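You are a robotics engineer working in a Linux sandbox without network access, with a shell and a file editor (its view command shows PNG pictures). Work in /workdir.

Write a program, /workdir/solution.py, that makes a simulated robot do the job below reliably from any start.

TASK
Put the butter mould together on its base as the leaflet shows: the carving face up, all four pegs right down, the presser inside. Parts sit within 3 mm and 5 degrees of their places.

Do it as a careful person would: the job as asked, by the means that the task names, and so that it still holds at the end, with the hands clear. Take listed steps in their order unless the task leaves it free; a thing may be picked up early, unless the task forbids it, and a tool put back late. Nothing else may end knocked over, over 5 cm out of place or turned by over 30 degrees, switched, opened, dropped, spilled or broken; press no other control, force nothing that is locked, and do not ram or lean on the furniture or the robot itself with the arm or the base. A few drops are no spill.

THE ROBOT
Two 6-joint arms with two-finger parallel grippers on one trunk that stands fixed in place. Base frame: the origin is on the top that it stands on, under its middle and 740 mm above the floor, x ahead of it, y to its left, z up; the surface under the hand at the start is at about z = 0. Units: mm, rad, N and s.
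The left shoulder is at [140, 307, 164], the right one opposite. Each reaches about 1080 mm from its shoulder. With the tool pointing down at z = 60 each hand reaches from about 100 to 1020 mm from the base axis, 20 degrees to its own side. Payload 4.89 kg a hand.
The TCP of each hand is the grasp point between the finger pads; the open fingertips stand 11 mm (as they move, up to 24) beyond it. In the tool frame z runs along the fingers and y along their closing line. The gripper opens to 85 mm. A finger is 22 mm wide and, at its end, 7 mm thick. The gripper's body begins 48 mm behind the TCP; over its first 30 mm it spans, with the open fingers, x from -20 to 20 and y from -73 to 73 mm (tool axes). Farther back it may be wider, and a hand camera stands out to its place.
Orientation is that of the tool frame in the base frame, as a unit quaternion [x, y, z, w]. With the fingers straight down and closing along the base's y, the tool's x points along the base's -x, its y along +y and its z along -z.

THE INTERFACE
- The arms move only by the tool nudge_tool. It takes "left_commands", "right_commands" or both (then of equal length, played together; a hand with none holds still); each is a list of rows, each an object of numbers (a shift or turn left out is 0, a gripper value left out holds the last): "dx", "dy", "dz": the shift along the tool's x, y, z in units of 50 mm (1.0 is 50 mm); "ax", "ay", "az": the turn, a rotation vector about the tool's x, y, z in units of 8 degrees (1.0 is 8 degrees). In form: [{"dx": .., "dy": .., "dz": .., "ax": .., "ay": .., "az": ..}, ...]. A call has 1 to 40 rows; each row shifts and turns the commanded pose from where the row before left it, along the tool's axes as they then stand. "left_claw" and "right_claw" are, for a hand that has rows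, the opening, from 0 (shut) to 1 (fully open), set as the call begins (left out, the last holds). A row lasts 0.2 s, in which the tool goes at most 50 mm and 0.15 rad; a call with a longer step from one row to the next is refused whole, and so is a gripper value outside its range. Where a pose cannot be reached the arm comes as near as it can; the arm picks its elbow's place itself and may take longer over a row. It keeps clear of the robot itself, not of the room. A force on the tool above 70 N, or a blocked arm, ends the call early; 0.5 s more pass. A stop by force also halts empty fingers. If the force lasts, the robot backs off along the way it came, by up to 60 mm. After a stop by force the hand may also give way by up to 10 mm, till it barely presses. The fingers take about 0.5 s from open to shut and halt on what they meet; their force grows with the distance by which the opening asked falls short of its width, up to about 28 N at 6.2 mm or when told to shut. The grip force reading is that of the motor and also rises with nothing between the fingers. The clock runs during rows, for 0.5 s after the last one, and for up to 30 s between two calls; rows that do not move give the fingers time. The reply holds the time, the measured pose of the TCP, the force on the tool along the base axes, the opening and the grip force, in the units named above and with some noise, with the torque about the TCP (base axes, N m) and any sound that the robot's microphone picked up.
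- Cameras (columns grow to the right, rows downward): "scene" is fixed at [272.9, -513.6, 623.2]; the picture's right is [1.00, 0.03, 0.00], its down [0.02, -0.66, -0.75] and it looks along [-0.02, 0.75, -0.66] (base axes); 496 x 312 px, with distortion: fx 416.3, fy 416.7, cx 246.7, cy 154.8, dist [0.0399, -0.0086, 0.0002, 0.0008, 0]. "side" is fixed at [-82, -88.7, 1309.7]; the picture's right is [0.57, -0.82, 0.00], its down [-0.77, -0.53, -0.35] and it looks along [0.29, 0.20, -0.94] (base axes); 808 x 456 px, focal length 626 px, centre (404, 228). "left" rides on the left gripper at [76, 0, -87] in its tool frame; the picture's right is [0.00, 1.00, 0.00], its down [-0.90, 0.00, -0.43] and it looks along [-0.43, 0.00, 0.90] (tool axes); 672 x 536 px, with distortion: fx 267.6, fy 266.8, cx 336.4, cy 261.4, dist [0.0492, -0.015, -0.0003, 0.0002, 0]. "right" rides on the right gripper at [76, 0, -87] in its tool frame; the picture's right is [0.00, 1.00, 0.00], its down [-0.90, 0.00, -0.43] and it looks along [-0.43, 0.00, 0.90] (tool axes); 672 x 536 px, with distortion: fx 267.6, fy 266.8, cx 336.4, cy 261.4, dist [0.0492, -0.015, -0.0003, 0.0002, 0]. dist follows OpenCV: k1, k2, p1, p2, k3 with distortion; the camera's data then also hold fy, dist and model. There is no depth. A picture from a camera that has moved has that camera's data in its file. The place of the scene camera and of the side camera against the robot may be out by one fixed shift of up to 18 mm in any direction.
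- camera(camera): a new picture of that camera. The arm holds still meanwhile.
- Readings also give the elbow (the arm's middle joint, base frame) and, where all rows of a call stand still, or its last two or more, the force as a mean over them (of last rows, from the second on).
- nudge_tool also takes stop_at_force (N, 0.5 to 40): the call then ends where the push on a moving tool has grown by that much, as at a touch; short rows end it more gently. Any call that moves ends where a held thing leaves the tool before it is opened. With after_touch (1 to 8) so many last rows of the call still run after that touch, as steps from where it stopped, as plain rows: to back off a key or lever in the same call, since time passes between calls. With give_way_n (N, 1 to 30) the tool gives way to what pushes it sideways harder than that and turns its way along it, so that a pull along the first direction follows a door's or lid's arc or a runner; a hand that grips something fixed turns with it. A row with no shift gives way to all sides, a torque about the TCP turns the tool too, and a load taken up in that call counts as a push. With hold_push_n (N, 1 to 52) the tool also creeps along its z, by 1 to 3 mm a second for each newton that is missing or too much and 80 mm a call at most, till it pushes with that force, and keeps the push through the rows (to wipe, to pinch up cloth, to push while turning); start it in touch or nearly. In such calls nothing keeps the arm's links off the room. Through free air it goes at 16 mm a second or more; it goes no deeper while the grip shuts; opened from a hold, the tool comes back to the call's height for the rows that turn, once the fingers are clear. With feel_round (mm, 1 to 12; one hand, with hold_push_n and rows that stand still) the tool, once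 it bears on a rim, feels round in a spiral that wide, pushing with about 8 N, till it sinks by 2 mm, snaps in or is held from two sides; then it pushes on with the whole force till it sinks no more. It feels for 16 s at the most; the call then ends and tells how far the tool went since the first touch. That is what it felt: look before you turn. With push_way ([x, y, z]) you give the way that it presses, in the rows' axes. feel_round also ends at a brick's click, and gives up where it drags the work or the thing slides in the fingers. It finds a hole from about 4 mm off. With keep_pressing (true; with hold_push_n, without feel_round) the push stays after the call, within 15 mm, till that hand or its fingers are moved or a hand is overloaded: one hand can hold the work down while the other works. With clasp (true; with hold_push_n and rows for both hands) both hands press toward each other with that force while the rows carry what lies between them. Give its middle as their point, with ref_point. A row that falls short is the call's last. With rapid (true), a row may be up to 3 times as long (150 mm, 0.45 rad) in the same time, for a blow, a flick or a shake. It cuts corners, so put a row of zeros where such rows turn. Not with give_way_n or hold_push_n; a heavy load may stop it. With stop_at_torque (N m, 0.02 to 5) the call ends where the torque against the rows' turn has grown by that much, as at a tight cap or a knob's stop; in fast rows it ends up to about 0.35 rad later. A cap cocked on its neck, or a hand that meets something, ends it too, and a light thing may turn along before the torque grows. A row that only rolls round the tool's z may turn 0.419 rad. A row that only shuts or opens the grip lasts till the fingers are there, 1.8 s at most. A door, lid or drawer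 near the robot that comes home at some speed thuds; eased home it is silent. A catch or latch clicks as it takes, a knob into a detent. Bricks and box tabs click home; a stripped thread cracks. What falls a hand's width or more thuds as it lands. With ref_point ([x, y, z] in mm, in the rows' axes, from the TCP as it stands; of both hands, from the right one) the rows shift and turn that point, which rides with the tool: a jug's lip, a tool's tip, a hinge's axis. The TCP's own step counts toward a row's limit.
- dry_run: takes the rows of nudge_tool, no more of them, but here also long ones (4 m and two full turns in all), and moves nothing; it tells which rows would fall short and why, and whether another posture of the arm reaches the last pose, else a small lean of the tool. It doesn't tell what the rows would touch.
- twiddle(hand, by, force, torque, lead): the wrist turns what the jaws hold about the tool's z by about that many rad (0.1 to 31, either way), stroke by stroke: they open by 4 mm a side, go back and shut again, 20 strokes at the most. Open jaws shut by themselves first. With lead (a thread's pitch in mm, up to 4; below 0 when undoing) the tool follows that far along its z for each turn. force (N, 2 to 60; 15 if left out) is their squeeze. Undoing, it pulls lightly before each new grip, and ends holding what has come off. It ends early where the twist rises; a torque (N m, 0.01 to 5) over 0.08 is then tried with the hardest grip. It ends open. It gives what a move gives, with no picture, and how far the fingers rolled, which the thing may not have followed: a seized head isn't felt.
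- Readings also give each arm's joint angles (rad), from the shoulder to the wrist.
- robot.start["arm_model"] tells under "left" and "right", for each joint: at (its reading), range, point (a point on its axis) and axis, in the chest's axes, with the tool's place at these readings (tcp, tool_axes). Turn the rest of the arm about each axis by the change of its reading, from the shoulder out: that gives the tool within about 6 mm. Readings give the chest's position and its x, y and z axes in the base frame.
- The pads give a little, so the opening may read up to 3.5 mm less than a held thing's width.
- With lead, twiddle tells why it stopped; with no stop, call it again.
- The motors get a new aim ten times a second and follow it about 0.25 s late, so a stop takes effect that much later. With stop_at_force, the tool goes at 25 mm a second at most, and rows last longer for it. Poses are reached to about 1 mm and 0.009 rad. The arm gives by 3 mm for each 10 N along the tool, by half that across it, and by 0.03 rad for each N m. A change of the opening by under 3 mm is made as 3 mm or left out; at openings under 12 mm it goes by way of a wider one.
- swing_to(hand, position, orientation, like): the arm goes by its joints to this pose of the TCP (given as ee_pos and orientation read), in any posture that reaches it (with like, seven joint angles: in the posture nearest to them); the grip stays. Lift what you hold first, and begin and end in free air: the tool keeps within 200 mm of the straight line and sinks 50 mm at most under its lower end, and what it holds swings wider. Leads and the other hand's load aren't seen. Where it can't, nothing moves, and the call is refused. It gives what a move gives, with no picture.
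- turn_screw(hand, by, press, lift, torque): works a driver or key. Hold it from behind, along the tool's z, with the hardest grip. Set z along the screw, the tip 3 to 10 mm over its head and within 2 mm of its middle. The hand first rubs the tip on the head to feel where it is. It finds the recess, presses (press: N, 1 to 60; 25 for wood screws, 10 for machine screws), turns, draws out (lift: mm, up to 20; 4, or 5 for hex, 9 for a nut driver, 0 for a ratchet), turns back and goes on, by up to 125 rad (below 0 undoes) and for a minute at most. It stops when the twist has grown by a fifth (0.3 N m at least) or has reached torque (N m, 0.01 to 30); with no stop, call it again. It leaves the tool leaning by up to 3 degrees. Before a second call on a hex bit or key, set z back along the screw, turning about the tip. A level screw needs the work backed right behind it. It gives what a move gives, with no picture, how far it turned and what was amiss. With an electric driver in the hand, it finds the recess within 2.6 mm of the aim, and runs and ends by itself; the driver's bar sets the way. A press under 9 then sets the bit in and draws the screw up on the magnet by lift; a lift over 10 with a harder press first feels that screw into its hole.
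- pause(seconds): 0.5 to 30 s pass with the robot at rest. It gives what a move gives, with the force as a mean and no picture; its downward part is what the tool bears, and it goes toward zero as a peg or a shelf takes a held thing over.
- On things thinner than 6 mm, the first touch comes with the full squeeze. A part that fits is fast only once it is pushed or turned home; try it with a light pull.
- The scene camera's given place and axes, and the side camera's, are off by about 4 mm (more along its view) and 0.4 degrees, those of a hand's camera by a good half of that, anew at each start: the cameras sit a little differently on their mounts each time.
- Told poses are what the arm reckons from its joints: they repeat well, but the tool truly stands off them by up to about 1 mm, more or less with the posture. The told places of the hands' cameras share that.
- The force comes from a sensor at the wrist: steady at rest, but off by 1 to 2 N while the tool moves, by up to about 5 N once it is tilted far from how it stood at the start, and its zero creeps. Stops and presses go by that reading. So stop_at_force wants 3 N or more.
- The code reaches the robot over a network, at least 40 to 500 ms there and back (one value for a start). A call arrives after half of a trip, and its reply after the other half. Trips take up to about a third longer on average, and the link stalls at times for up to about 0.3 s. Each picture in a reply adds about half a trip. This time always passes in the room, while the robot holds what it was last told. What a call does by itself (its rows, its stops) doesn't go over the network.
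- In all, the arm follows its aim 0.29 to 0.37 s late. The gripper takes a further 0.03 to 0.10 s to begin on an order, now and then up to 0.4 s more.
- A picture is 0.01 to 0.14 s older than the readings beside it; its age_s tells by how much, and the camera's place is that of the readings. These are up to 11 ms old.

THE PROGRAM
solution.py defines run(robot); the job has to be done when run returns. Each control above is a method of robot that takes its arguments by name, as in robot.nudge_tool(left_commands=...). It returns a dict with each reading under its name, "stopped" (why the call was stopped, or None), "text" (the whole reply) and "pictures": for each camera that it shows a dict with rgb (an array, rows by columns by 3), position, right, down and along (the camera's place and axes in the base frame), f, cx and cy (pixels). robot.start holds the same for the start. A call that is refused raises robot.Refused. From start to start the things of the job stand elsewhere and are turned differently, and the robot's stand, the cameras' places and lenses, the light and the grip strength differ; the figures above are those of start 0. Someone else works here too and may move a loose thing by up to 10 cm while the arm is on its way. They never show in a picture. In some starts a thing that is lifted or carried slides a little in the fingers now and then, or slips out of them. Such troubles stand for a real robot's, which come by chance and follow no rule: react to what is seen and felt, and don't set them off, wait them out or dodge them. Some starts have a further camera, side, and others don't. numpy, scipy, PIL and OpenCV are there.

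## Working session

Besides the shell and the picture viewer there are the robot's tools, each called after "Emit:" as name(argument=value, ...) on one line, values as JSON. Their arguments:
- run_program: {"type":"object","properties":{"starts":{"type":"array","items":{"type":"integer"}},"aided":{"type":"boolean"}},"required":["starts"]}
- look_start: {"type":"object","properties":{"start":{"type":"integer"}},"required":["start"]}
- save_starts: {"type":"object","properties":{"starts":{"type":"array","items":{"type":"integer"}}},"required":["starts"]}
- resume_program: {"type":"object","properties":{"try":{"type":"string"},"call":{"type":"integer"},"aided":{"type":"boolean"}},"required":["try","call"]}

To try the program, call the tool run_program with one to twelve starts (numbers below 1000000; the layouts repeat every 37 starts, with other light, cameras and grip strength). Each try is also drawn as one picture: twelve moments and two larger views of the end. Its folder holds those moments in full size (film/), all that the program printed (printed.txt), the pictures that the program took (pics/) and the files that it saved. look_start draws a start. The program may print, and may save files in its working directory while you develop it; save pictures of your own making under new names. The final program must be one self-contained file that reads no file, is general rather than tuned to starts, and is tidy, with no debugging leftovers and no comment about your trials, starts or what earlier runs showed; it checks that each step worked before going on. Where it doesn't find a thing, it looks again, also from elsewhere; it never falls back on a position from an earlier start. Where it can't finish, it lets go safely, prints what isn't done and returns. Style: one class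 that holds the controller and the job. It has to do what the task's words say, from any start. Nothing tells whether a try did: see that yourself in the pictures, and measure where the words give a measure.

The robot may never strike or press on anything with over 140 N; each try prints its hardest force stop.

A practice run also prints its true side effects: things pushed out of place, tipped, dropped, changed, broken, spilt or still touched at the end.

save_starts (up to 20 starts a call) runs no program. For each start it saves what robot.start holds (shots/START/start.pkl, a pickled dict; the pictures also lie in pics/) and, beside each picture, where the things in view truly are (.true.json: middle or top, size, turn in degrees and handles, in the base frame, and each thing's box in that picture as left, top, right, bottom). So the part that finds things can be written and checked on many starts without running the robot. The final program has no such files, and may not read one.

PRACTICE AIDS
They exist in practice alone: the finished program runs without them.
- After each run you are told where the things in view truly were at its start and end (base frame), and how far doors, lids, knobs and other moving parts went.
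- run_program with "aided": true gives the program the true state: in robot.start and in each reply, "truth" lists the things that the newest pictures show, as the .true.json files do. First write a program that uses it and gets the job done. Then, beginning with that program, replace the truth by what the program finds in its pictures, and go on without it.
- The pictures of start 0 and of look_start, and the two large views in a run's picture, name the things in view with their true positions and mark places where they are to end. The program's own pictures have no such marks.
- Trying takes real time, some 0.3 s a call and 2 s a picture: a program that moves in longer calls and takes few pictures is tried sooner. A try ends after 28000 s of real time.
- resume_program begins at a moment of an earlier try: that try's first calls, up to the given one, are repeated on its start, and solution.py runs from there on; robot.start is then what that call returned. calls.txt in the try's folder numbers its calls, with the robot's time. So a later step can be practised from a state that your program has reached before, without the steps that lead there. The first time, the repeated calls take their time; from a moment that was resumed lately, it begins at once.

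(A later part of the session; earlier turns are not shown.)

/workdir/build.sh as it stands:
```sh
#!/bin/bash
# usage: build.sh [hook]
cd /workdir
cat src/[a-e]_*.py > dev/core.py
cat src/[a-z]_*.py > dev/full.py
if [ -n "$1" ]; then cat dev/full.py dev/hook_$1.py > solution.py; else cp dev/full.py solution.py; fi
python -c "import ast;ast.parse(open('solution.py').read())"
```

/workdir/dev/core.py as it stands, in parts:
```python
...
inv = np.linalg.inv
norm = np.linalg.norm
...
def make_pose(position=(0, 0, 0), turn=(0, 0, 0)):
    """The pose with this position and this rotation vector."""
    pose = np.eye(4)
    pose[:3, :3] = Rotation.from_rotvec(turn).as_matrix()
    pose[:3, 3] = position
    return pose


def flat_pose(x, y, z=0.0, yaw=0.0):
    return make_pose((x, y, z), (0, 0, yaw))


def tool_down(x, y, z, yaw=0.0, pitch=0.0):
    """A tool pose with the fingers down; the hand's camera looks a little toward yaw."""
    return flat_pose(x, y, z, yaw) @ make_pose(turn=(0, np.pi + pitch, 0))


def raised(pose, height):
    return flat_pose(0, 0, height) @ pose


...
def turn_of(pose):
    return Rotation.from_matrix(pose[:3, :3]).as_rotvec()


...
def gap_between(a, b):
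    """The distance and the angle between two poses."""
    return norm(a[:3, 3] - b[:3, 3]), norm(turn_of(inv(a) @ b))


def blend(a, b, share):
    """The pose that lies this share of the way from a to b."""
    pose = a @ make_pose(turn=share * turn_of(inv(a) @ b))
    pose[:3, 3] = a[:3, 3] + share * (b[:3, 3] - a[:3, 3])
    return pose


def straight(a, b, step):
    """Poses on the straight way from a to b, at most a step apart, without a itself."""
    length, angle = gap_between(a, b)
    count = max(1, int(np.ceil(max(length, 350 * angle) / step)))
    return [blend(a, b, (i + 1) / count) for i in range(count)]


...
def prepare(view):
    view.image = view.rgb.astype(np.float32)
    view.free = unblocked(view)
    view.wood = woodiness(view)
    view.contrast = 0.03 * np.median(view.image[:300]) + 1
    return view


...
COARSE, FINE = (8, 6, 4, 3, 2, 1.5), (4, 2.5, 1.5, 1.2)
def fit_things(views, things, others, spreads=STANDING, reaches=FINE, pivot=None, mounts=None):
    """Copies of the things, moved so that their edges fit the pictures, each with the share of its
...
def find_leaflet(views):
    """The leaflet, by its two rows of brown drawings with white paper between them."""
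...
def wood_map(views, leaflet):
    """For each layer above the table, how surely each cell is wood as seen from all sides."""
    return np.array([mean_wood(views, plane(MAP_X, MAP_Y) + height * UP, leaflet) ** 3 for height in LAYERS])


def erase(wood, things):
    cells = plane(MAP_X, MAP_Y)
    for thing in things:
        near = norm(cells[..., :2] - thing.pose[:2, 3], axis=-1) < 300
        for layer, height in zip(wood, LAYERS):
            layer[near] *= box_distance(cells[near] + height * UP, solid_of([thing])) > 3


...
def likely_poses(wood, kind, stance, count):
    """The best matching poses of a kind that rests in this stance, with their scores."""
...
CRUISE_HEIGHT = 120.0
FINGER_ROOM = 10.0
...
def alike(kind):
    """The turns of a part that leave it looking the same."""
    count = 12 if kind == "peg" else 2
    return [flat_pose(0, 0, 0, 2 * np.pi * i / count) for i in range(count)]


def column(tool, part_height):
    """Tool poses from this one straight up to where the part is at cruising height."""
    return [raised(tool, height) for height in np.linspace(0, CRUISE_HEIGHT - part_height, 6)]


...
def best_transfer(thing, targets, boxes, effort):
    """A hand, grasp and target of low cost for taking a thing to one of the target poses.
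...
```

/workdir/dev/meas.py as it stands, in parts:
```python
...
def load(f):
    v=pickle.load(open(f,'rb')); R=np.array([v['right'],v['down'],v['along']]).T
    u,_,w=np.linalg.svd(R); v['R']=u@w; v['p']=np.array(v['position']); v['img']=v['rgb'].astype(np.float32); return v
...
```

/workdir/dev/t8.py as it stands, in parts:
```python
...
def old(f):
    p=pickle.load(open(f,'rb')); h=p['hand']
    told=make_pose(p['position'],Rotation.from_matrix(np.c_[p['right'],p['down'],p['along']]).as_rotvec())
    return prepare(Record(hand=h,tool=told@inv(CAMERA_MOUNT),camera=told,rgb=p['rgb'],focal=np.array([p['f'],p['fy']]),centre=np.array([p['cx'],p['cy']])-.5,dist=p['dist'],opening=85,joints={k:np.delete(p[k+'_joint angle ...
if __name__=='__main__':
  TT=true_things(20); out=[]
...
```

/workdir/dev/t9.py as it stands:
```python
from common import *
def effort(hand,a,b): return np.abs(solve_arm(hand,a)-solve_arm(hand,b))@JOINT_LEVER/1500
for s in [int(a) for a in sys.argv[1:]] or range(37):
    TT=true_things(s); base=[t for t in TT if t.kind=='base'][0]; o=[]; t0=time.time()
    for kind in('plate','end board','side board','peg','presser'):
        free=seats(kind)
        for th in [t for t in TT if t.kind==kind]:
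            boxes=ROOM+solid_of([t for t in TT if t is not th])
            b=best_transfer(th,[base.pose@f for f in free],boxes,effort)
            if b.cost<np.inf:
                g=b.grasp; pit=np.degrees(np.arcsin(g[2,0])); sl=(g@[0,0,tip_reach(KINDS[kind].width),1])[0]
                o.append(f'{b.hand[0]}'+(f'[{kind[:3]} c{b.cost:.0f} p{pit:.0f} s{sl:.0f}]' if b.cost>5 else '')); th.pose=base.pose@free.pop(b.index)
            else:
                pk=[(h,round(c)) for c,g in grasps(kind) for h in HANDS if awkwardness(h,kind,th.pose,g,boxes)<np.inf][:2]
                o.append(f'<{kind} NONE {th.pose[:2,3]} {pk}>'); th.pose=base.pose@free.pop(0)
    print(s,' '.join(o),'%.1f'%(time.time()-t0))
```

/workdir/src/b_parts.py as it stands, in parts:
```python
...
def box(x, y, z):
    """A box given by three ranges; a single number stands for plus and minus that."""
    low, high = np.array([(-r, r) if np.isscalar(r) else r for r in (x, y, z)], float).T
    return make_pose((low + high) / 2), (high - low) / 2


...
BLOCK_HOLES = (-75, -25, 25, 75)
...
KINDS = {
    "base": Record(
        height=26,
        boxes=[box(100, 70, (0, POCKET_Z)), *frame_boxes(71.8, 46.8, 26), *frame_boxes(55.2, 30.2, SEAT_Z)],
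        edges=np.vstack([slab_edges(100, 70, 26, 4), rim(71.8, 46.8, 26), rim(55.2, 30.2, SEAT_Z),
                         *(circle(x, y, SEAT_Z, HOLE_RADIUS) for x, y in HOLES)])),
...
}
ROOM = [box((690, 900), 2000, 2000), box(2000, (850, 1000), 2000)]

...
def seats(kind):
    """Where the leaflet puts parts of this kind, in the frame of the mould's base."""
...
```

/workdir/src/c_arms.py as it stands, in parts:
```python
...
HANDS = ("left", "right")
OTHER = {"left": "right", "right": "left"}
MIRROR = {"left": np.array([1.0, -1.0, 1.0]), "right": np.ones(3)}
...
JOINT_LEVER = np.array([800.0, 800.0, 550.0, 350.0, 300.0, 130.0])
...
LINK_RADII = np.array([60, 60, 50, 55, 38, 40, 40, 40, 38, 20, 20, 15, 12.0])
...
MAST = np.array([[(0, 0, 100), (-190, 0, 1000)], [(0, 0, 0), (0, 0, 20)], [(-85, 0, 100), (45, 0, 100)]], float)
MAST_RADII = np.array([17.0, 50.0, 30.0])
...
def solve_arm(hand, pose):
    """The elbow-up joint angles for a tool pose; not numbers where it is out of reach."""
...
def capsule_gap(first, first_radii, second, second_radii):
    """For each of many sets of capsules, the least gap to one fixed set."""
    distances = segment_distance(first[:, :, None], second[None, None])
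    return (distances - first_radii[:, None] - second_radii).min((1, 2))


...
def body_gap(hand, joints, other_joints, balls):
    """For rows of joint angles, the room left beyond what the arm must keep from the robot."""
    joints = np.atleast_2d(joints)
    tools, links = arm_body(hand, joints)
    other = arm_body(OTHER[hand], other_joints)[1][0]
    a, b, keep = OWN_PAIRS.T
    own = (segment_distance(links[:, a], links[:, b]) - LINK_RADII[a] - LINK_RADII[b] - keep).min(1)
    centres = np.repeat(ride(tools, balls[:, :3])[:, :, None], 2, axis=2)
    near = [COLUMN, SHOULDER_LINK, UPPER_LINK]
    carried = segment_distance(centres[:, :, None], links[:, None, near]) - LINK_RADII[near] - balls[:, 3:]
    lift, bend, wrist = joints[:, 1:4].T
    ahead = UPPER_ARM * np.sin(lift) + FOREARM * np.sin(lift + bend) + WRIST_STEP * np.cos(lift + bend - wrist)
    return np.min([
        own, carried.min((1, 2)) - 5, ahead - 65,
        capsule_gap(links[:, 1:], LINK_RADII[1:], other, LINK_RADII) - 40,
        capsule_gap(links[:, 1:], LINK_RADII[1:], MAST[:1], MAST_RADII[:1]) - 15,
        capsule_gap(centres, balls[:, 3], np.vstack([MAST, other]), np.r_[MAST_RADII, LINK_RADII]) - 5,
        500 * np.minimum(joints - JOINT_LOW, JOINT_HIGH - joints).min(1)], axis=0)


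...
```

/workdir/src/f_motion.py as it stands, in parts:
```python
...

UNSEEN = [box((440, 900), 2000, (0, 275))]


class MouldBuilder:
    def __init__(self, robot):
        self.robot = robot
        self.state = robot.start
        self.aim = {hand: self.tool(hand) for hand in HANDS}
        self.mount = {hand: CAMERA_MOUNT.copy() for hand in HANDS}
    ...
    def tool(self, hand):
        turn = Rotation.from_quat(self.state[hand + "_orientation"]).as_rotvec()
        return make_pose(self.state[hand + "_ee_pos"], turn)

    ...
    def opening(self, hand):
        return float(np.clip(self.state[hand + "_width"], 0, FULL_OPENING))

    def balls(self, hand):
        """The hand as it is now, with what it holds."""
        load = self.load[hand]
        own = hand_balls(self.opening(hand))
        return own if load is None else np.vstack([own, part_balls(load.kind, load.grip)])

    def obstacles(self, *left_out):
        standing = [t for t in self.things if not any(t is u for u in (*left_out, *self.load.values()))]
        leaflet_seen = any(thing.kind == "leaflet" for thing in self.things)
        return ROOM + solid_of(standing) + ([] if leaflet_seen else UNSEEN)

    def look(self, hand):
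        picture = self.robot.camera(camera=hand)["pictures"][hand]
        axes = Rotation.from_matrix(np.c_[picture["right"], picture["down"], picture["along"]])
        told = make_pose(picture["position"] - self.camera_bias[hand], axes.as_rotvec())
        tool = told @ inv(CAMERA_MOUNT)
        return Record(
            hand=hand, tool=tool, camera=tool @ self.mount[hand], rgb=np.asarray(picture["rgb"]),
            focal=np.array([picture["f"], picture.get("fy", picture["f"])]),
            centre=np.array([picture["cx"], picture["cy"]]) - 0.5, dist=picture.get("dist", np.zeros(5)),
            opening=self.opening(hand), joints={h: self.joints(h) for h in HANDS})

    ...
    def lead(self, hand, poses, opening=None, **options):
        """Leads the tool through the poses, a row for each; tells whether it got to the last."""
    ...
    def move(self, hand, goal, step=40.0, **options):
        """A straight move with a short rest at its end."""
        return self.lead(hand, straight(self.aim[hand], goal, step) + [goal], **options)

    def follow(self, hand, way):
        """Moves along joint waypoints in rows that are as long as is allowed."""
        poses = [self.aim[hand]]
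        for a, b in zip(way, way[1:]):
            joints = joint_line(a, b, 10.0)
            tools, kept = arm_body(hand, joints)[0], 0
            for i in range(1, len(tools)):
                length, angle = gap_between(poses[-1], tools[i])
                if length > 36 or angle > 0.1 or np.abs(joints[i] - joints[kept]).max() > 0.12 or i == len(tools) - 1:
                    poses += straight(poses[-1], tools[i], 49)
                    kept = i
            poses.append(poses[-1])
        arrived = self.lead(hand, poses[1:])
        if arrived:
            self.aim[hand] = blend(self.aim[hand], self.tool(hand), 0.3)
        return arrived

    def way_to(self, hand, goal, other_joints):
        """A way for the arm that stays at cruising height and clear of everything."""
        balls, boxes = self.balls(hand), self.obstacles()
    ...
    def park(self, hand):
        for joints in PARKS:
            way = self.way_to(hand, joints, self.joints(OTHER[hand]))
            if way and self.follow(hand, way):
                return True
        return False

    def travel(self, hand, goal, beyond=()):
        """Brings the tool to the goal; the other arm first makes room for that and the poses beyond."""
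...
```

```bash
cd /workdir
python - <<'E'
import re
p='src/b_parts.py'; s=open(p).read()
s=s.replace("ROOM = [box((690, 900), 2000, 2000), box(2000, (850, 1000), 2000)]","ROOM = [box((690, 900), 2000, 2000), box(2000, (850, 1000), 2000), box((-114, 76), 31, (88, 113))]")
open(p,'w').write(s)
p='src/c_arms.py'; s=open(p).read()
s=s.replace("capsule_gap(centres, balls[:, 3], np.vstack([MAST, other]), np.r_[MAST_RADII, LINK_RADII]) - 5,","capsule_gap(centres, balls[:, 3], np.vstack([MAST[:2], other]), np.r_[MAST_RADII[:2], LINK_RADII]) - 5,")
open(p,'w').write(s)
p='src/f_motion.py'; s=open(p).read()
s=s.replace("""        return Record(
            hand=hand, tool=tool,""","""        return prepare(Record(
            hand=hand, tool=tool,""").replace("joints={h: self.joints(h) for h in HANDS})","joints={h: self.joints(h) for h in HANDS}))")
s=s.replace("""        return self.lead(hand, straight(self.aim[hand], goal, step) + [goal], **options)
""","""        return self.lead(hand, straight(self.aim[hand], goal, step) + [goal], **options)

    def go(self, hand, goal, step=30.0, **options):
        \"\"\"A straight move through free air, after which the aim is checked against the readings.\"\"\"
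        if not self.move(hand, goal, step, **options):
            raise RuntimeError(f"the {hand} arm was stopped on its way")
        if gap_between(goal, self.tool(hand))[0] > 1.5:
            self.aim[hand] = self.tool(hand)
            self.move(hand, goal)

    def settle(self, hand, goal):
        \"\"\"Nudges the tool till it reads very nearly this pose.\"\"\"
        for _ in range(6):
            reached = self.tool(hand)
            if norm((goal - reached)[:2, 3]) < 0.25 and gap_between(goal, reached)[1] < 0.004:
                break
            self.move(hand, blend(reached, goal, 0.7) @ inv(reached) @ self.aim[hand])

    def set_fingers(self, hand, opening):
        self.lead(hand, [self.aim[hand]] * 4, opening)
""")
open(p,'w').write(s)
E
cat > src/g_seeing.py <<'E'

    # Finding and measuring

    def of_kind(self, kind, seated=None):
        return [t for t in self.things if t.kind == kind and seated in (None, t.seat is not None)]

    def all_but(self, *left_out):
        return [t for t in self.things if t.kind != "leaflet" and not any(t is u for u in left_out)]

    def tour(self):
        """Pictures of the table from all round, from slightly different places each time."""
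        views = []
        for hand in HANDS:
            self.move(hand, raised(self.aim[hand], max(5, 350 - self.aim[hand][2, 3])))
        for hand in HANDS:
            self.park(OTHER[hand])
            side = MIRROR[hand][1]
            for x, y, z, yaw, pitch in SURVEY:
                self.travel(hand, tool_down(x, side * y, z, side * np.radians(yaw), np.radians(pitch)))
                views.append(self.look(hand))
        return views

    def survey(self):
        views = self.tour()
        leaflet = find_leaflet(views)
        leaflet.seat = None
        known = [leaflet]
        wood = wood_map(views, leaflet)
        erase(wood, known)
        for kind in ("base", "peg block", "plate", "presser", "side board", "side board", "end board", "end board"):
            options = dict(mounts=self.mount, reaches=COARSE) if kind == "base" else {}
            fits = [(score, fit_thing(views, Record(kind=kind, pose=pose, seat=None), known, **options))
                    for score, pose in likely_poses(wood, kind, np.eye(4), 1 if kind == "base" else 4)]
            best = max(fits, key=lambda fit: fit[0] / 2 + fit[1].agreement)[1]
            if best.agreement > 0.7:
                known.append(best)
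            if kind == "base":
                wood = wood_map(views, leaflet)
            erase(wood, known)
        self.things = [leaflet] + fit_things(views, known[1:], [], mounts=self.mount)
        for block in self.of_kind("peg block"):
            self.things += [Record(kind="peg", pose=block.pose @ flat_pose(x, 0, 8), seat=None) for x in BLOCK_HOLES]

    def measure(self, view, thing, **options):
        """Updates a thing's pose from a picture, which has to show it where it was expected."""
        fit = fit_thing([view], thing, self.all_but(thing), **options)
        if fit.agreement < 0.5:
            raise RuntimeError(f"the {thing.kind} isn't seen where it was")
        thing.pose = fit.pose

    def measure_load(self, view):
        part = self.load[view.hand]
        part.pose = view.tool @ part.grip
        self.measure(view, part, spreads=HELD, pivot=view.tool @ make_pose((0, 0, 12)))
        part.grip = inv(view.tool) @ part.pose

    def measure_mould(self, view):
        base = self.of_kind("base")[0]
        self.measure(view, base)
        for part in self.things:
            if part.seat is not None:
                part.pose = base.pose @ part.seat
        return base
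E
cat > src/h_job.py <<'E'

    # The job

    def effort(self, hand, take, leave):
        joints = np.array([self.joints(hand), solve_arm(hand, take), solve_arm(hand, leave)])
        return np.abs(np.diff(joints, axis=0)).sum(0) @ JOINT_LEVER / 1500

    def free_seats(self, kind):
        taken = [part.seat for part in self.of_kind(kind, seated=True)]
        return [seat for seat in seats(kind) if all(gap_between(seat, other)[0] > 10 for other in taken)]

    def take(self, hand, part, grasp):
        shape = KINDS[part.kind]
        way = column(part.pose @ grasp, part.pose[2, 3])
        if not self.travel(hand, way[-1], way):
            raise RuntimeError(f"no way to the {part.kind}")
        self.set_fingers(hand, shape.width + FINGER_ROOM)
        self.measure(self.look(hand), part)
        self.go(hand, raised(part.pose @ grasp, shape.height - shape.tips_at + 12))
        self.measure(self.look(hand), part)
        self.go(hand, raised(part.pose @ grasp, shape.height - shape.tips_at + 6))
        if not self.move(hand, part.pose @ grasp, 3, stop_at_force=5):
            raise RuntimeError(f"the fingers met something at the {part.kind}")
        self.settle(hand, part.pose @ grasp)
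        self.set_fingers(hand, 0)
        if not -4 < self.opening(hand) - shape.width < 2:
            raise RuntimeError(f"the fingers missed the {part.kind}")
        part.grip = inv(self.tool(hand)) @ part.pose
        part.grip[1, 3] = 0
        self.load[hand] = part
        self.measure_load(self.look(hand))
        self.go(hand, raised(self.aim[hand], CRUISE_HEIGHT - part.pose[2, 3]), 15)

    def put(self, hand, seat):
        part, base = self.load[hand], self.of_kind("base")[0]
        way = column(base.pose @ seat @ inv(part.grip), seat[2, 3])
        if not self.travel(hand, way[-1], way):
            raise RuntimeError("no way to the mould")
        entry = ENTRY[part.kind]
        for height in (entry + 20, entry + 3, entry + 2):
            view = self.look(hand)
            self.measure_load(view)
            self.measure_mould(view)
            goal = base.pose @ seat @ inv(part.grip)
            self.go(hand, raised(goal, height), 15)
        self.settle(hand, raised(goal, entry + 2))
        self.move(hand, raised(goal, -3), 1.0, stop_at_force=5)
        left = (self.tool(hand) @ part.grip - base.pose @ seat)[2, 3]
        if left > 1.5:
            self.lead(hand, [self.aim[hand]] * 2, hold_push_n=10, feel_round=3)
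            self.aim[hand] = self.tool(hand)
        self.look(hand)
        self.set_fingers(hand, KINDS[part.kind].width + 7)
        part.pose, part.seat, self.load[hand] = base.pose @ seat, seat, None
        self.go(hand, raised(self.aim[hand], 40), 10)
        view = self.look(hand)
        self.measure_mould(view)
        self.measure(view, part, spreads=SEATED)
        part.seat = inv(base.pose) @ part.pose
        self.go(hand, raised(self.aim[hand], CRUISE_HEIGHT - 30 - seat[2, 3]))

    def fit_part(self, kind):
        base, free = self.of_kind("base")[0], self.free_seats(kind)
        plans = [(best_transfer(part, [base.pose @ seat for seat in free], self.obstacles(part), self.effort), part)
                 for part in self.of_kind(kind, seated=False)]
        plan, part = min(plans, key=lambda plan: plan[0].cost)
        self.take(plan.hand, part, plan.grasp)
        self.put(plan.hand, free[plan.index] @ plan.turn)

    def build(self):
        self.survey()
        for kind in ORDER:
            self.fit_part(kind)


def run(robot):
    MouldBuilder(robot).build()
E
python - <<'E'
p='/workdir/src/f_motion.py'; s=open(p).read()
s=s.replace("UNSEEN = [box((440, 900), 2000, (0, 275))]\n","""UNSEEN = [box((440, 900), 2000, (0, 275))]
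SURVEY = [(340, -380, 350, 90, 0), (330, -100, 350, 90, 10), (480, -150, 350, 170, -15),
          (230, -120, 350, 20, 0), (330, -330, 350, 0, 10), (200, -60, 380, 150, 5)]
ORDER = ["plate"] + 2 * ["end board"] + 2 * ["side board"] + 4 * ["peg"] + ["presser"]
ENTRY = {"plate": 4, "end board": 10, "side board": 28, "peg": 65, "presser": 45}
HELD = np.array([2, 0.3, 2, 0.005, 0.04, 0.005])
SEATED = np.array([2, 2, 2, 0.03, 0.03, 0.03])
""")
open(p,'w').write(s)
E
cat > dev/hook_log.py <<'E'


import pickle, traceback
np.set_printoptions(suppress=True, linewidth=200, precision=2)
LOG = open('log.txt', 'w')
def say(*a): print(*a, file=LOG, flush=True)
def six(T): return np.r_[T[:3, 3], np.degrees(turn_of(T))]
class Spy:
    def __init__(s, r): s.r = r; s.start = r.start; s.Refused = r.Refused; s.n = 0; s.truth = r.start.get('truth')
    def __getattr__(s, name):
        f = getattr(s.r, name)
        def g(**k):
            o = f(**k); s.n += 1
            if o.get('truth'): s.truth = o['truth']
            if name != 'camera':
                h = 'left' if 'left_commands' in k or k.get('hand') == 'left' else 'right'
                opts = {a: (round(b, 2) if isinstance(b, float) else b) for a, b in k.items() if 'commands' not in a}
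                say(f"  #{s.n} t{o['t']:.1f} {h[0]} rows{len(k.get(h + '_commands', []))} {opts or ''} pos", np.array(o[h + '_ee_pos']), 'F', np.array(o[h + '_ft_force']), 'w %.1f g %.0f' % (o[h + '_width'], o[h + '_grasp_force']), o['stopped'] or '')
                t = o['text']
                extra = [l for l in t.split('\n') if not l.startswith(('t:', 'left_', 'right_', 'chest', 'truth'))]
                if any(x.strip() for x in extra): say('      TEXT', ' | '.join(extra)[:500])
            return o
        return g
VIEWS = []
_fit = fit_thing
def fit_thing(views, thing, others, **o):
    f = _fit(views, thing, others, **o)
    if len(views) < 3:
        say(f'    fit v{views[-1].n} {thing.kind} a{f.agreement:.2f} n{f.count} at', f.pose[:3, 3], 'step', six(inv(thing.pose) @ f.pose))
        views[-1].fits.append((Record(**vars(thing)), f, [Record(**vars(t)) for t in others], o))
    return f
class Dev(MouldBuilder):
    def look(s, hand):
        v = super().look(hand); v.n = len(VIEWS); v.fits = []; v.truth = s.robot.truth; v.call = s.robot.n; VIEWS.append(v); say(f'  #{s.robot.n} look v{v.n}'); return v
def wrap(name):
    f = getattr(MouldBuilder, name)
    def g(s, *a, **k):
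        say(name.upper(), *[getattr(x, 'kind', x) for x in a if isinstance(x, (str, Record))])
        return f(s, *a, **k)
    setattr(Dev, name, g)
for n in ('take', 'put', 'survey', 'fit_part', 'park', 'travel', 'settle'): wrap(n)
def run(robot):
    m = Dev(Spy(robot))
    try: m.build()
    except Exception: say(traceback.format_exc()); print(traceback.format_exc()[-300:])
    for v in VIEWS:
        v.jpg = cv2.imencode('.png', v.rgb)[1]
        for k in ('image', 'free', 'wood', 'rgb'): delattr(v, k)
    pickle.dump(VIEWS, open('views.pkl', 'wb'))
E
./build.sh log; python dev/t9.py 0 17 22 23; df -h /workdir | tail -1
```

```text
0 l[pla c14 p-0 s30] l r r l r r r r l 4.6
17 r l l r l r r l r l 3.7
22 l[pla c10 p-0 s-30] l l r l r r r r l[pre c7 p-0 s0] 3.6
23 l l l <side board NONE [144. 293.] [('right', 16), ('right', 16)]> l[sid c9 p12 s0] r r l r l 6.8
/dev/vda        252G  2.6G   79G   4% /
```

Emit:
run_program(starts=[0], aided=true)

```text
start 0: the program ran to its end; ended at 148 s after 81 calls; force stops 0; side effects: none; picture: runs/011_start0/film.png
truly, at the start (base frame, mm): mould base middle [276.0, 218.0, 13.0], turned 13.0 degrees; carved plate middle [19.0, 102.0, 7.0], turned 5.0 degrees; end board middle [140.0, 54.0, 28.0], turned 22.0 degrees; side board middle [276.0, 403.0, 28.0], turned -58.0 degrees; end board middle [115.0, 245.0, 28.0], turned -55.0 degrees; side board middle [414.0, 447.0, 28.0], turned 93.0 degrees; corner peg middle [334.0, 76.0, 49.0], turned -67.0 degrees; corner peg middle [353.0, 30.0, 49.0], turned -67.0 degrees; corner peg middle [373.0, -16.0, 49.0], turned -67.0 degrees; corner peg middle [392.0, -62.0, 49.0], turned -67.0 degrees; butter presser middle [164.0, -69.0, 42.0],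 turned 32.0 degrees; leaflet middle [549.0, 130.0, 133.0], turned -90.0 degrees; peg block middle [363.0, 7.0, 18.0], turned -67.0 degrees; butter paddle middle [430.0, 624.0, 7.0], turned 93.0 degrees; butter paddle middle [430.0, 738.0, 7.0], turned 86.0 degrees; buttermilk basin middle [550.0, -310.0, 43.0], turned -90.0 degrees
truly, at the end (base frame, mm): mould base middle [276.0, 218.0, 13.0], turned 13.0 degrees; carved plate middle [276.0, 218.0, 25.0], turned 13.0 degrees; end board middle [140.0, 54.0, 28.0], turned 22.0 degrees; side board middle [276.0, 403.0, 28.0], turned -58.0 degrees; end board middle [106.0, 255.0, 28.0], turned -42.0 degrees; side board middle [414.0, 447.0, 28.0], turned 93.0 degrees; corner peg middle [334.0, 76.0, 49.0], turned -67.0 degrees; corner peg middle [353.0, 30.0, 49.0], turned -67.0 degrees; corner peg middle [373.0, -16.0, 49.0], turned -67.0 degrees; corner peg middle [392.0, -62.0, 49.0], turned -67.0 degrees; butter presser middle [164.0, -69.0, 42.0], turned 32.0 degrees; peg block middle [363.0, 7.0, 18.0], turned -67.0 degrees; leaflet middle [549.0, 130.0, 133.0], turned -90.0 degrees
hand, raised(self.aim[hand], CRUISE_HEIGHT - part.pose[2, 3]), 15)
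    ~~~~~~~^^^^^^^^^^^^^^^^^^^^^^^^^^^^^^^^^^^^^^^^^^^^^^^^^^^^^^^^^^^^^^^^^^^
  File "solution.py", line 884, in go
    raise RuntimeError(f"the {hand} arm was stopped on its way")
RuntimeError: the right arm was stopped on its way
```

```bash
cd /workdir; sed -n '/FIT_PART/,$p' runs/011_start0/log.txt | cut -c1-260
```

```text
FIT_PART plate
TAKE left plate
TRAVEL left
  #29 t82.6 l rows23  pos [ 46.8 104.2 145.1] F [ 0.2 -0.1  0.4] w 85.1 g 0 
      TEXT left joints allow a turn about the tool's z of: [4.189, -1.745]
  #30 t84.2 l rows4 {'left_claw': 0.81} pos [ 46.8 104.2 145. ] F [ 0.1 -0.3  0.1] w 69.1 g 0 
      TEXT left joints allow a turn about the tool's z of: [4.189, -1.745]
  #31 look v12
    fit v12 plate a0.75 n158 at [ 18.55 101.7   -0.86] step [ 0.93  0.55 -0.94 -0.    0.04  0.05]
  #32 t86.0 l rows5  pos [ 48.  104.8  44.6] F [0.1 0.2 0.5] w 69.1 g 0 
      TEXT left joints allow a turn about the tool's z of: [4.189, -1.745]
  #33 look v13
    fit v13 plate a0.71 n159 at [ 18.87 101.53  -1.27] step [ 0.3  -0.2  -0.41  0.01 -0.04  0.3 ]
  #34 t87.1 l rows2  pos [ 47.9 104.8  38.4] F [0.  0.3 0.4] w 69.1 g 0 
      TEXT left joints allow a turn about the tool's z of: [4.189, -1.745]
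  #35 t88.9 l rows6 {'stop_at_force': 5} pos [ 48.1 104.6  24. ] F [0.6 0.1 0.1] w 69.1 g 0 
      TEXT left joints allow a turn about the tool's z of: [4.189, -1.745]
SETTLE left
  #36 t89.9 l rows2  pos [ 48.8 104.8  23.3] F [0.4 0.  0.3] w 69.1 g 0 
      TEXT left joints allow a turn about the tool's z of: [4.189, -1.745]
  #37 t91.0 l rows2  pos [ 47.9 104.6  24.1] F [ 0.2  0.1 -0.1] w 69.1 g 0 
      TEXT left joints allow a turn about the tool's z of: [4.189, -1.745]
  #38 t92.0 l rows2  pos [ 49.2 103.5  24.2] F [ 0.  -0.2 -0.3] w 69.1 g 0 
      TEXT left joints allow a turn about the tool's z of: [4.189, -1.745]
  #39 t93.0 l rows2  pos [ 48.9 104.6  22.9] F [ 0.1 -0.1  0.2] w 69.1 g 0 
      TEXT left joints allow a turn about the tool's z of: [4.189, -1.745]
  #40 t94.0 l rows2  pos [ 48.4 104.1  23.5] F [0.  0.1 0.2] w 69.1 g 0 
      TEXT left joints allow a turn about the tool's z of: [4.189, -1.745]
  #41 t95.0 l rows2  pos [ 48.3 104.3  23.4] F [-0.2 -0.3 -0.4] w 69.1 g 0 
      TEXT left joints allow a turn about the tool's z of: [4.189, -1.745]
  #42 t96.7 l rows4 {'left_claw': 0.0} pos [ 48.3 104.4  23.6] F [-0.3 -0.3 -0.2] w 58.9 g 28 
      TEXT left joints allow a turn about the tool's z of: [4.189, -1.745]
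  #43 look v14
    fit v14 plate a0.71 n141 at [ 18.69 101.59  -1.67] step [-0.01  0.05 -0.34  0.06 -0.66 -0.08]
  #44 t99.4 l rows10  pos [ 48.3 103.7 145. ] F [-0.1 -0.4 -1.2] w 58.9 g 28 
      TEXT left joints allow a turn about the tool's z of: [4.189, -1.745]
PUT left
TRAVEL left
  #45 t102.1 l rows10  pos [305.2 224.4 144.9] F [-0.3 -0.2 -0.4] w 58.9 g 28 
      TEXT left joints allow a turn about the tool's z of: [3.491, -2.443]
  #46 look v15
    fit v15 plate a0.86 n141 at [276.54 217.8  120.56] step [ 0.54  0.04  0.24  0.03  0.98 -0.11]
    fit v15 base a0.97 n181 at [276.05 217.97   0.11] step [ 0.29  0.25 -0.29 -0.01  0.01 -0.01]
  #47 t104.2 l rows7  pos [304.6 225.   67.1] F [ 0.   0.1 -0.2] w 58.9 g 28 
      TEXT left joints allow a turn about the tool's z of: [3.491, -2.443]
  #48 look v16
    fit v16 plate a0.77 n140 at [275.69 218.58  43.06] step [-0.53  0.06  0.51  0.1  -0.3  -0.08]
    fit v16 base a0.92 n243 at [276.08 218.2    0.29] step [0.08 0.21 0.19 0.05 0.04 0.03]
  #49 t105.6 l rows3  pos [304.7 224.8  49.2] F [-0.1 -0.1 -0.5] w 58.9 g 28 
      TEXT left joints allow a turn about the tool's z of: [3.491, -2.443]
  #50 look v17
    fit v17 plate a0.77 n140 at [276.13 217.95  24.88] step [ 0.    0.02 -0.02  0.09 -0.02  0.  ]
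    fit v17 base a0.87 n261 at [276.1  218.06  -0.08] step [-0.01 -0.14 -0.38  0.04 -0.03  0.03]
  #51 t106.7 l rows2  pos [304.7 224.9  48. ] F [ 0.  -0.6 -0.2] w 58.9 g 27 
      TEXT left joints allow a turn about the tool's z of: [3.491, -2.443]
SETTLE left
  #52 t107.7 l rows2  pos [304.8 224.9  47.8] F [ 0.2  0.  -0.7] w 58.9 g 28 
      TEXT left joints allow a turn about the tool's z of: [3.491, -2.443]
  #53 t108.8 l rows2  pos [305.8 224.9  48.5] F [ 0.3 -0.1 -0.7] w 58.9 g 28 
      TEXT left joints allow a turn about the tool's z of: [3.491, -2.443]
  #54 t109.8 l rows2  pos [304.8 225.3  48.4] F [ 0.5 -0.2 -0.8] w 58.9 g 28 
      TEXT left joints allow a turn about the tool's z of: [3.491, -2.443]
  #55 t110.8 l rows2  pos [304.8 225.3  48.2] F [ 0.1 -0.2 -0.9] w 58.9 g 28 
      TEXT left joints allow a turn about the tool's z of: [3.491, -2.443]
  #56 t111.8 l rows2  pos [306.2 225.   48. ] F [ 0.   0.1 -0.9] w 58.9 g 27 
      TEXT left joints allow a turn about the tool's z of: [3.491, -2.443]
  #57 t112.8 l rows2  pos [304.7 223.8  47.8] F [ 0.5  0.  -0.7] w 58.9 g 28 
      TEXT left joints allow a turn about the tool's z of: [3.491, -2.443]
  #58 t115.6 l rows11 {'stop_at_force': 5} pos [304.9 225.   41.4] F [ 0.1 -0.2 -0.4] w 58.9 g 28 stopped in row 11 (left hand): the force on the tool changed by as much as was asked; the commanded pose now lies on the row's line, as far along as the tool got
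      TEXT left joints allow a turn about the tool's z of: [3.491, -2.443] | stopped in row 11 (left hand): the force on the tool changed by as much as was asked; the commanded pose now lies on the row's line, as far along as the tool got
  #59 look v18
  #60 t117.1 l rows4 {'left_claw': 0.78} pos [304.9 225.   41.4] F [0.3 0.1 0.1] w 65.9 g 0 
      TEXT left joints allow a turn about the tool's z of: [3.491, -2.443]
  #61 t118.9 l rows6  pos [304.7 224.9  81.8] F [ 0.1 -0.1 -0.5] w 65.9 g 0 
      TEXT left joints allow a turn about the tool's z of: [3.491, -2.443]
  #62 look v19
    fit v19 base a0.97 n317 at [275.81 217.99   0.03] step [-0.3  -0.    0.12 -0.01  0.04 -0.  ]
    fit v19 plate a0.91 n158 at [276.19 217.92  16.8 ] step [ 0.31 -0.13 -1.24 -0.13 -0.22  0.22]
  #63 t120.5 l rows4  pos [304.3 225.  153.3] F [ 0.3  0.1 -0.2] w 65.9 g 0 
      TEXT left joints allow a turn about the tool's z of: [3.491, -2.443]
FIT_PART end board
TAKE right end board
TRAVEL right
  #64 t126.6 l rows27  pos [ 16.2 704.  600.7] F [ 0.4  0.2 -0.2] w 65.9 g 0 
      TEXT left joints allow a turn about the tool's z of: [2.967, -2.967]
  #65 t129.7 r rows12  pos [112.6 243.  176.3] F [-0.1  0.2 -0.4] w 85.1 g 0 
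      TEXT right joints allow a turn about the tool's z of: [3.84, -2.094]
  #66 t131.5 r rows4 {'right_claw': 0.31} pos [112.7 243.  176.2] F [-0.1  0.4 -0.5] w 26.2 g 0 
      TEXT right joints allow a turn about the tool's z of: [3.84, -2.094]
  #67 look v20
    fit v20 end board a0.91 n126 at [114.92 244.61   0.61] step [-0.23 -0.66  0.19  0.02  0.02 -0.25]
  #68 t133.0 r rows4  pos [114.1 243.4  91.3] F [-0.6 -0.4  0.6] w 26.2 g 0 
      TEXT right joints allow a turn about the tool's z of: [3.84, -2.094]
  #69 t134.0 r rows2  pos [114.8 244.3  92.6] F [-0.1 -0.3  0.4] w 26.2 g 0 
      TEXT right joints allow a turn about the tool's z of: [3.84, -2.094]
  #70 look v21
    fit v21 end board a0.81 n128 at [115.29 244.76   0.42] step [-0.08 -0.39 -0.2   0.02 -0.02  0.07]
  #71 t135.2 r rows2  pos [114.9 244.6  86.6] F [ 0.  -0.2  0.2] w 26.2 g 0 
      TEXT right joints allow a turn about the tool's z of: [3.84, -2.094]
  #72 t138.0 r rows11 {'stop_at_force': 5} pos [115.9 244.9  57.1] F [-0.4 -0.5 -0.4] w 26.2 g 0 
      TEXT right joints allow a turn about the tool's z of: [3.84, -2.094]
SETTLE right
  #73 t139.0 r rows2  pos [114.8 244.7  57.2] F [ 0.1  0.2 -0.2] w 26.2 g 0 
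      TEXT right joints allow a turn about the tool's z of: [3.84, -2.094]
  #74 t140.1 r rows2  pos [115.3 244.9  57.2] F [ 0.3  0.  -0.3] w 26.2 g 0 
      TEXT right joints allow a turn about the tool's z of: [3.84, -2.094]
  #75 t141.1 r rows2  pos [115.2 244.9  57.1] F [-0.1  0.  -0.2] w 26.2 g 0 
      TEXT right joints allow a turn about the tool's z of: [3.84, -2.094]
  #76 t142.1 r rows2  pos [115.4 245.1  56. ] F [-0.7 -0.1 -0.4] w 26.2 g 0 
      TEXT right joints allow a turn about the tool's z of: [3.84, -2.094]
  #77 t143.1 r rows2  pos [115.4 243.9  57. ] F [-0.5 -0.3  0. ] w 26.2 g 0 
      TEXT right joints allow a turn about the tool's z of: [3.84, -2.094]
  #78 t144.2 r rows2  pos [115.1 244.7  57. ] F [ 0.1  0.  -0.5] w 26.2 g 0 
      TEXT right joints allow a turn about the tool's z of: [3.84, -2.094]
  #79 t145.8 r rows4 {'right_claw': 0.0} pos [115.1 244.6  57. ] F [ 0.  -0.4 -0.1] w 16.0 g 28 
      TEXT right joints allow a turn about the tool's z of: [3.84, -2.094]
  #80 look v22
    fit v22 end board a0.83 n104 at [115.52 244.41   0.43] step [-0.34 -0.02  0.03  0.04  0.67  0.06]
  #81 t147.5 r rows9  pos [114.9 244.6 141.6] F [-0.3  0.3 -0.4] w 0.0 g 21 stopped in row 6 (right hand): the held thing left the tool; the commanded pose is now the measured one
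      TEXT right joints allow a turn about the tool's z of: [3.84, -2.094] | stopped in row 6 (right hand): the held thing left the tool; the commanded pose is now the measured one
Traceback (most recent call last):
  File "solution.py", line 1130, in run
    try: m.build()
         ~~~~~~~^^
  File "solution.py", line 1082, in build
    self.fit_part(kind)
    ~~~~~~~~~~~~~^^^^^^
  File "solution.py", line 1125, in g
    return f(s, *a, **k)
  File "solution.py", line 1076, in fit_part
    self.take(plan.hand, part, plan.grasp)
    ~~~~~~~~~^^^^^^^^^^^^^^^^^^^^^^^^^^^^^
  File "solution.py", line 1125, in g
    return f(s, *a, **k)
  File "solution.py", line 1041, in take
    self.go(hand, raised(self.aim[hand], CRUISE_HEIGHT - part.pose[2, 3]), 15)
    ~~~~~~~^^^^^^^^^^^^^^^^^^^^^^^^^^^^^^^^^^^^^^^^^^^^^^^^^^^^^^^^^^^^^^^^^^^
  File "solution.py", line 884, in go
    raise RuntimeError(f"the {hand} arm was stopped on its way")
RuntimeError: the right arm was stopped on its way
```

View /workdir/runs/011_start0/film.png

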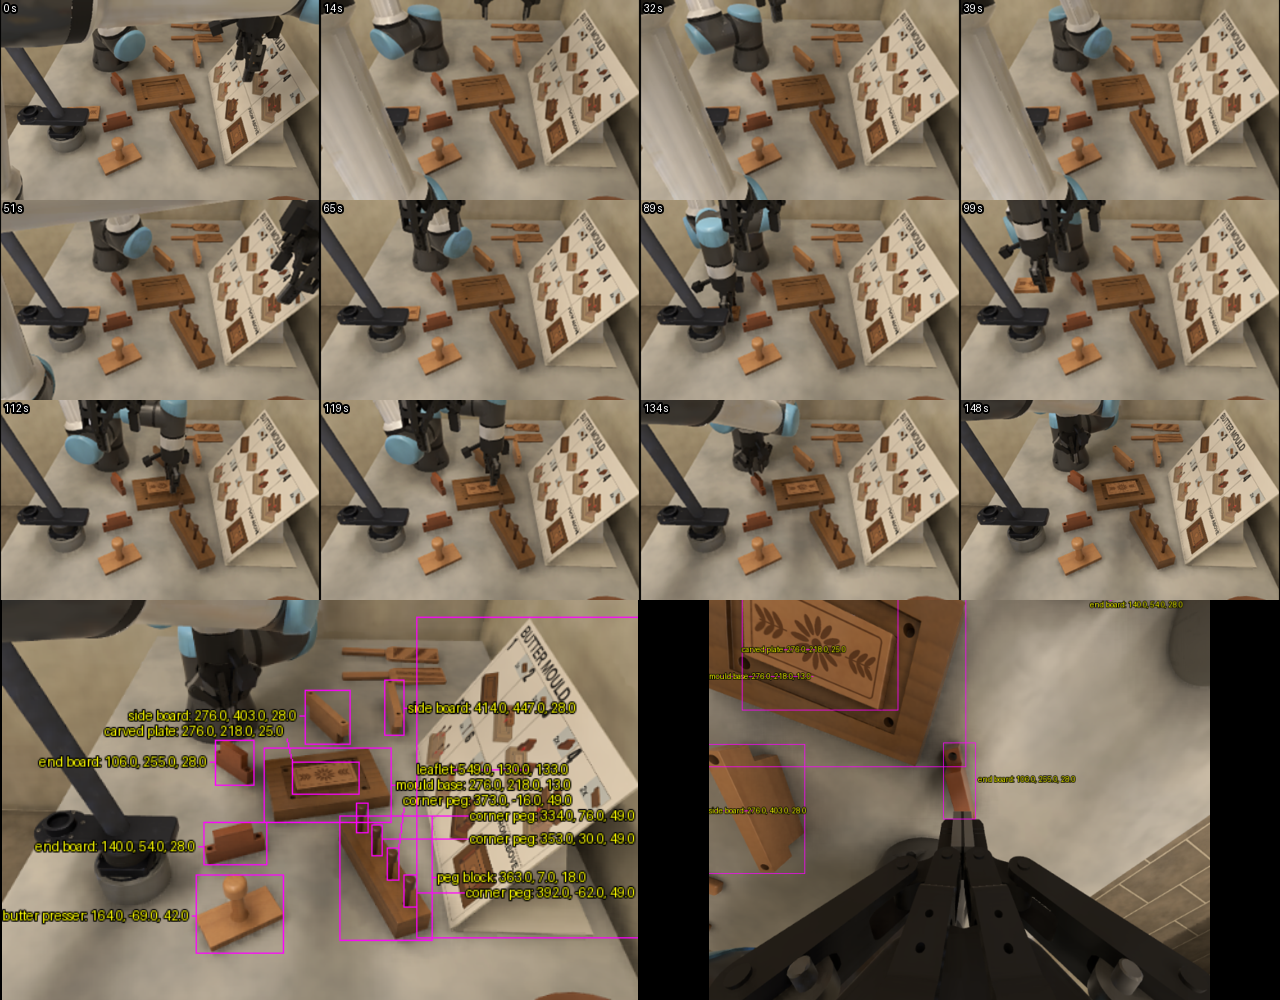

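```bash
cd /workdir
python - <<'E'
p='src/g_seeing.py'; s=open(p).read()
a=s.index("    def survey(self):"); b=s.index("    def measure(self")
s=s[:a]+'''    def survey(self):
        views = self.tour()
        leaflet = find_leaflet(views)
        leaflet.seat = None
        wood = wood_map(views, leaflet)
        erase(wood, [leaflet])
        seated = [part for part in self.things if part.seat is not None]
        pose = likely_poses(wood, "base", np.eye(4), 1)[0][1]
        for earlier in self.of_kind("base"):
            pose = min((pose @ turn for turn in alike("base")), key=lambda p: gap_between(p, earlier.pose)[1])
        for part in seated:
            part.pose = pose @ part.seat
        base = fit_thing(views, Record(kind="base", pose=pose, seat=None), seated, mounts=self.mount, reaches=COARSE)
        for part in seated:
            part.pose = base.pose @ part.seat
        known = [leaflet, base] + seated
        wood = wood_map(views, leaflet)
        erase(wood, known)
        for kind in ("peg block", "plate", "presser", "side board", "end board"):
            for _ in range(max(1, ORDER.count(kind)) - len(self.of_kind(kind, seated=True))):
                fits = [(score, fit_thing(views, Record(kind=kind, pose=pose, seat=None), known))
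                        for score, pose in likely_poses(wood, kind, np.eye(4), 4)]
                best = max(fits, key=lambda fit: fit[0] / 2 + fit[1].agreement)[1]
                if best.agreement > 0.7:
                    known.append(best)
                    erase(wood, [best])
        self.things = [leaflet] + seated + fit_things(views, [t for t in known[1:] if t.seat is None], seated, mounts=self.mount)
        for block in self.of_kind("peg block"):
            for x in BLOCK_HOLES:
                peg = fit_thing(views, Record(kind="peg", pose=block.pose @ flat_pose(x, 0, 8), seat=None), self.all_but())
                if peg.agreement > 0.6:
                    self.things.append(peg)

'''+s[b:]
open(p,'w').write(s)
p='src/h_job.py'; s=open(p).read()
s=s.replace("        self.settle(hand, part.pose @ grasp)\n","")
s=s.replace("""            self.fit_part(kind)

""","""            for _ in range(3):
                try:
                    self.fit_part(kind)
                    break
                except RuntimeError as trouble:
                    print(trouble)
                    for hand in HANDS:
                        if self.load[hand] is not None and self.opening(hand) > 3:
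                            return
                        self.load[hand] = None
                    self.survey()
                    if not self.of_kind(kind, seated=False):
                        return

""")
open(p,'w').write(s)
p='src/f_motion.py'; s=open(p).read()
s=s.replace("for _ in range(6):\n            reached","for _ in range(4):\n            reached").replace("< 0.25 and gap_between(goal, reached)[1] < 0.004","< 0.4 and gap_between(goal, reached)[1] < 0.004")
open(p,'w').write(s)
p='dev/hook_log.py'; s=open(p).read()
s=s.replace("'chest', 'truth'))]","'chest', 'truth', 'left joints', 'right joints', 'stopped in'))]").replace("o['stopped'] or '')","(o['stopped'] or '')[8:90])")
s=s.replace("    except Exception: say","    except Exception:\n        say").replace("; print(traceback.format_exc()[-300:])","; print(traceback.format_exc()[-120:])")
open(p,'w').write(s)
E
./build.sh log
```

```text
(no output)
```

Emit:
run_program(starts=[0], aided=true)

```text
start 0: the program ran to its end; ended at 234 s after 122 calls; force stops 0; side effects: none; picture: runs/012_start0/film.png
truly, at the start (base frame, mm): mould base middle [276.0, 218.0, 13.0], turned 13.0 degrees; carved plate middle [19.0, 102.0, 7.0], turned 5.0 degrees; end board middle [140.0, 54.0, 28.0], turned 22.0 degrees; side board middle [276.0, 403.0, 28.0], turned -58.0 degrees; end board middle [115.0, 245.0, 28.0], turned -55.0 degrees; side board middle [414.0, 447.0, 28.0], turned 93.0 degrees; corner peg middle [334.0, 76.0, 49.0], turned -67.0 degrees; corner peg middle [353.0, 30.0, 49.0], turned -67.0 degrees; corner peg middle [373.0, -16.0, 49.0], turned -67.0 degrees; corner peg middle [392.0, -62.0, 49.0], turned -67.0 degrees; butter presser middle [164.0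, -69.0, 42.0], turned 32.0 degrees; leaflet middle [549.0, 130.0, 133.0], turned -90.0 degrees; peg block middle [363.0, 7.0, 18.0], turned -67.0 degrees; butter paddle middle [430.0, 624.0, 7.0], turned 93.0 degrees; butter paddle middle [430.0, 738.0, 7.0], turned 86.0 degrees; buttermilk basin middle [550.0, -310.0, 43.0], turned -90.0 degrees
truly, at the end (base frame, mm): mould base middle [276.0, 218.0, 13.0], turned 13.0 degrees; carved plate middle [276.0, 219.0, 25.0], turned 13.0 degrees; end board middle [125.0, 80.0, 8.0], turned 17.0 degrees; side board middle [276.0, 403.0, 28.0], turned -58.0 degrees; end board middle [215.0, 204.0, 50.0], turned -77.0 degrees; side board middle [414.0, 447.0, 28.0], turned 93.0 degrees; corner peg middle [334.0, 76.0, 49.0], turned -67.0 degrees; corner peg middle [353.0, 30.0, 49.0], turned -67.0 degrees; corner peg middle [373.0, -16.0, 49.0], turned -67.0 degrees; corner peg middle [392.0, -62.0, 49.0], turned -67.0 degrees; butter presser middle [164.0, -69.0, 42.0], turned 32.0 degrees; peg block middle [363.0, 7.0, 18.0], turned -67.0 degrees
the right arm was stopped on its way
```

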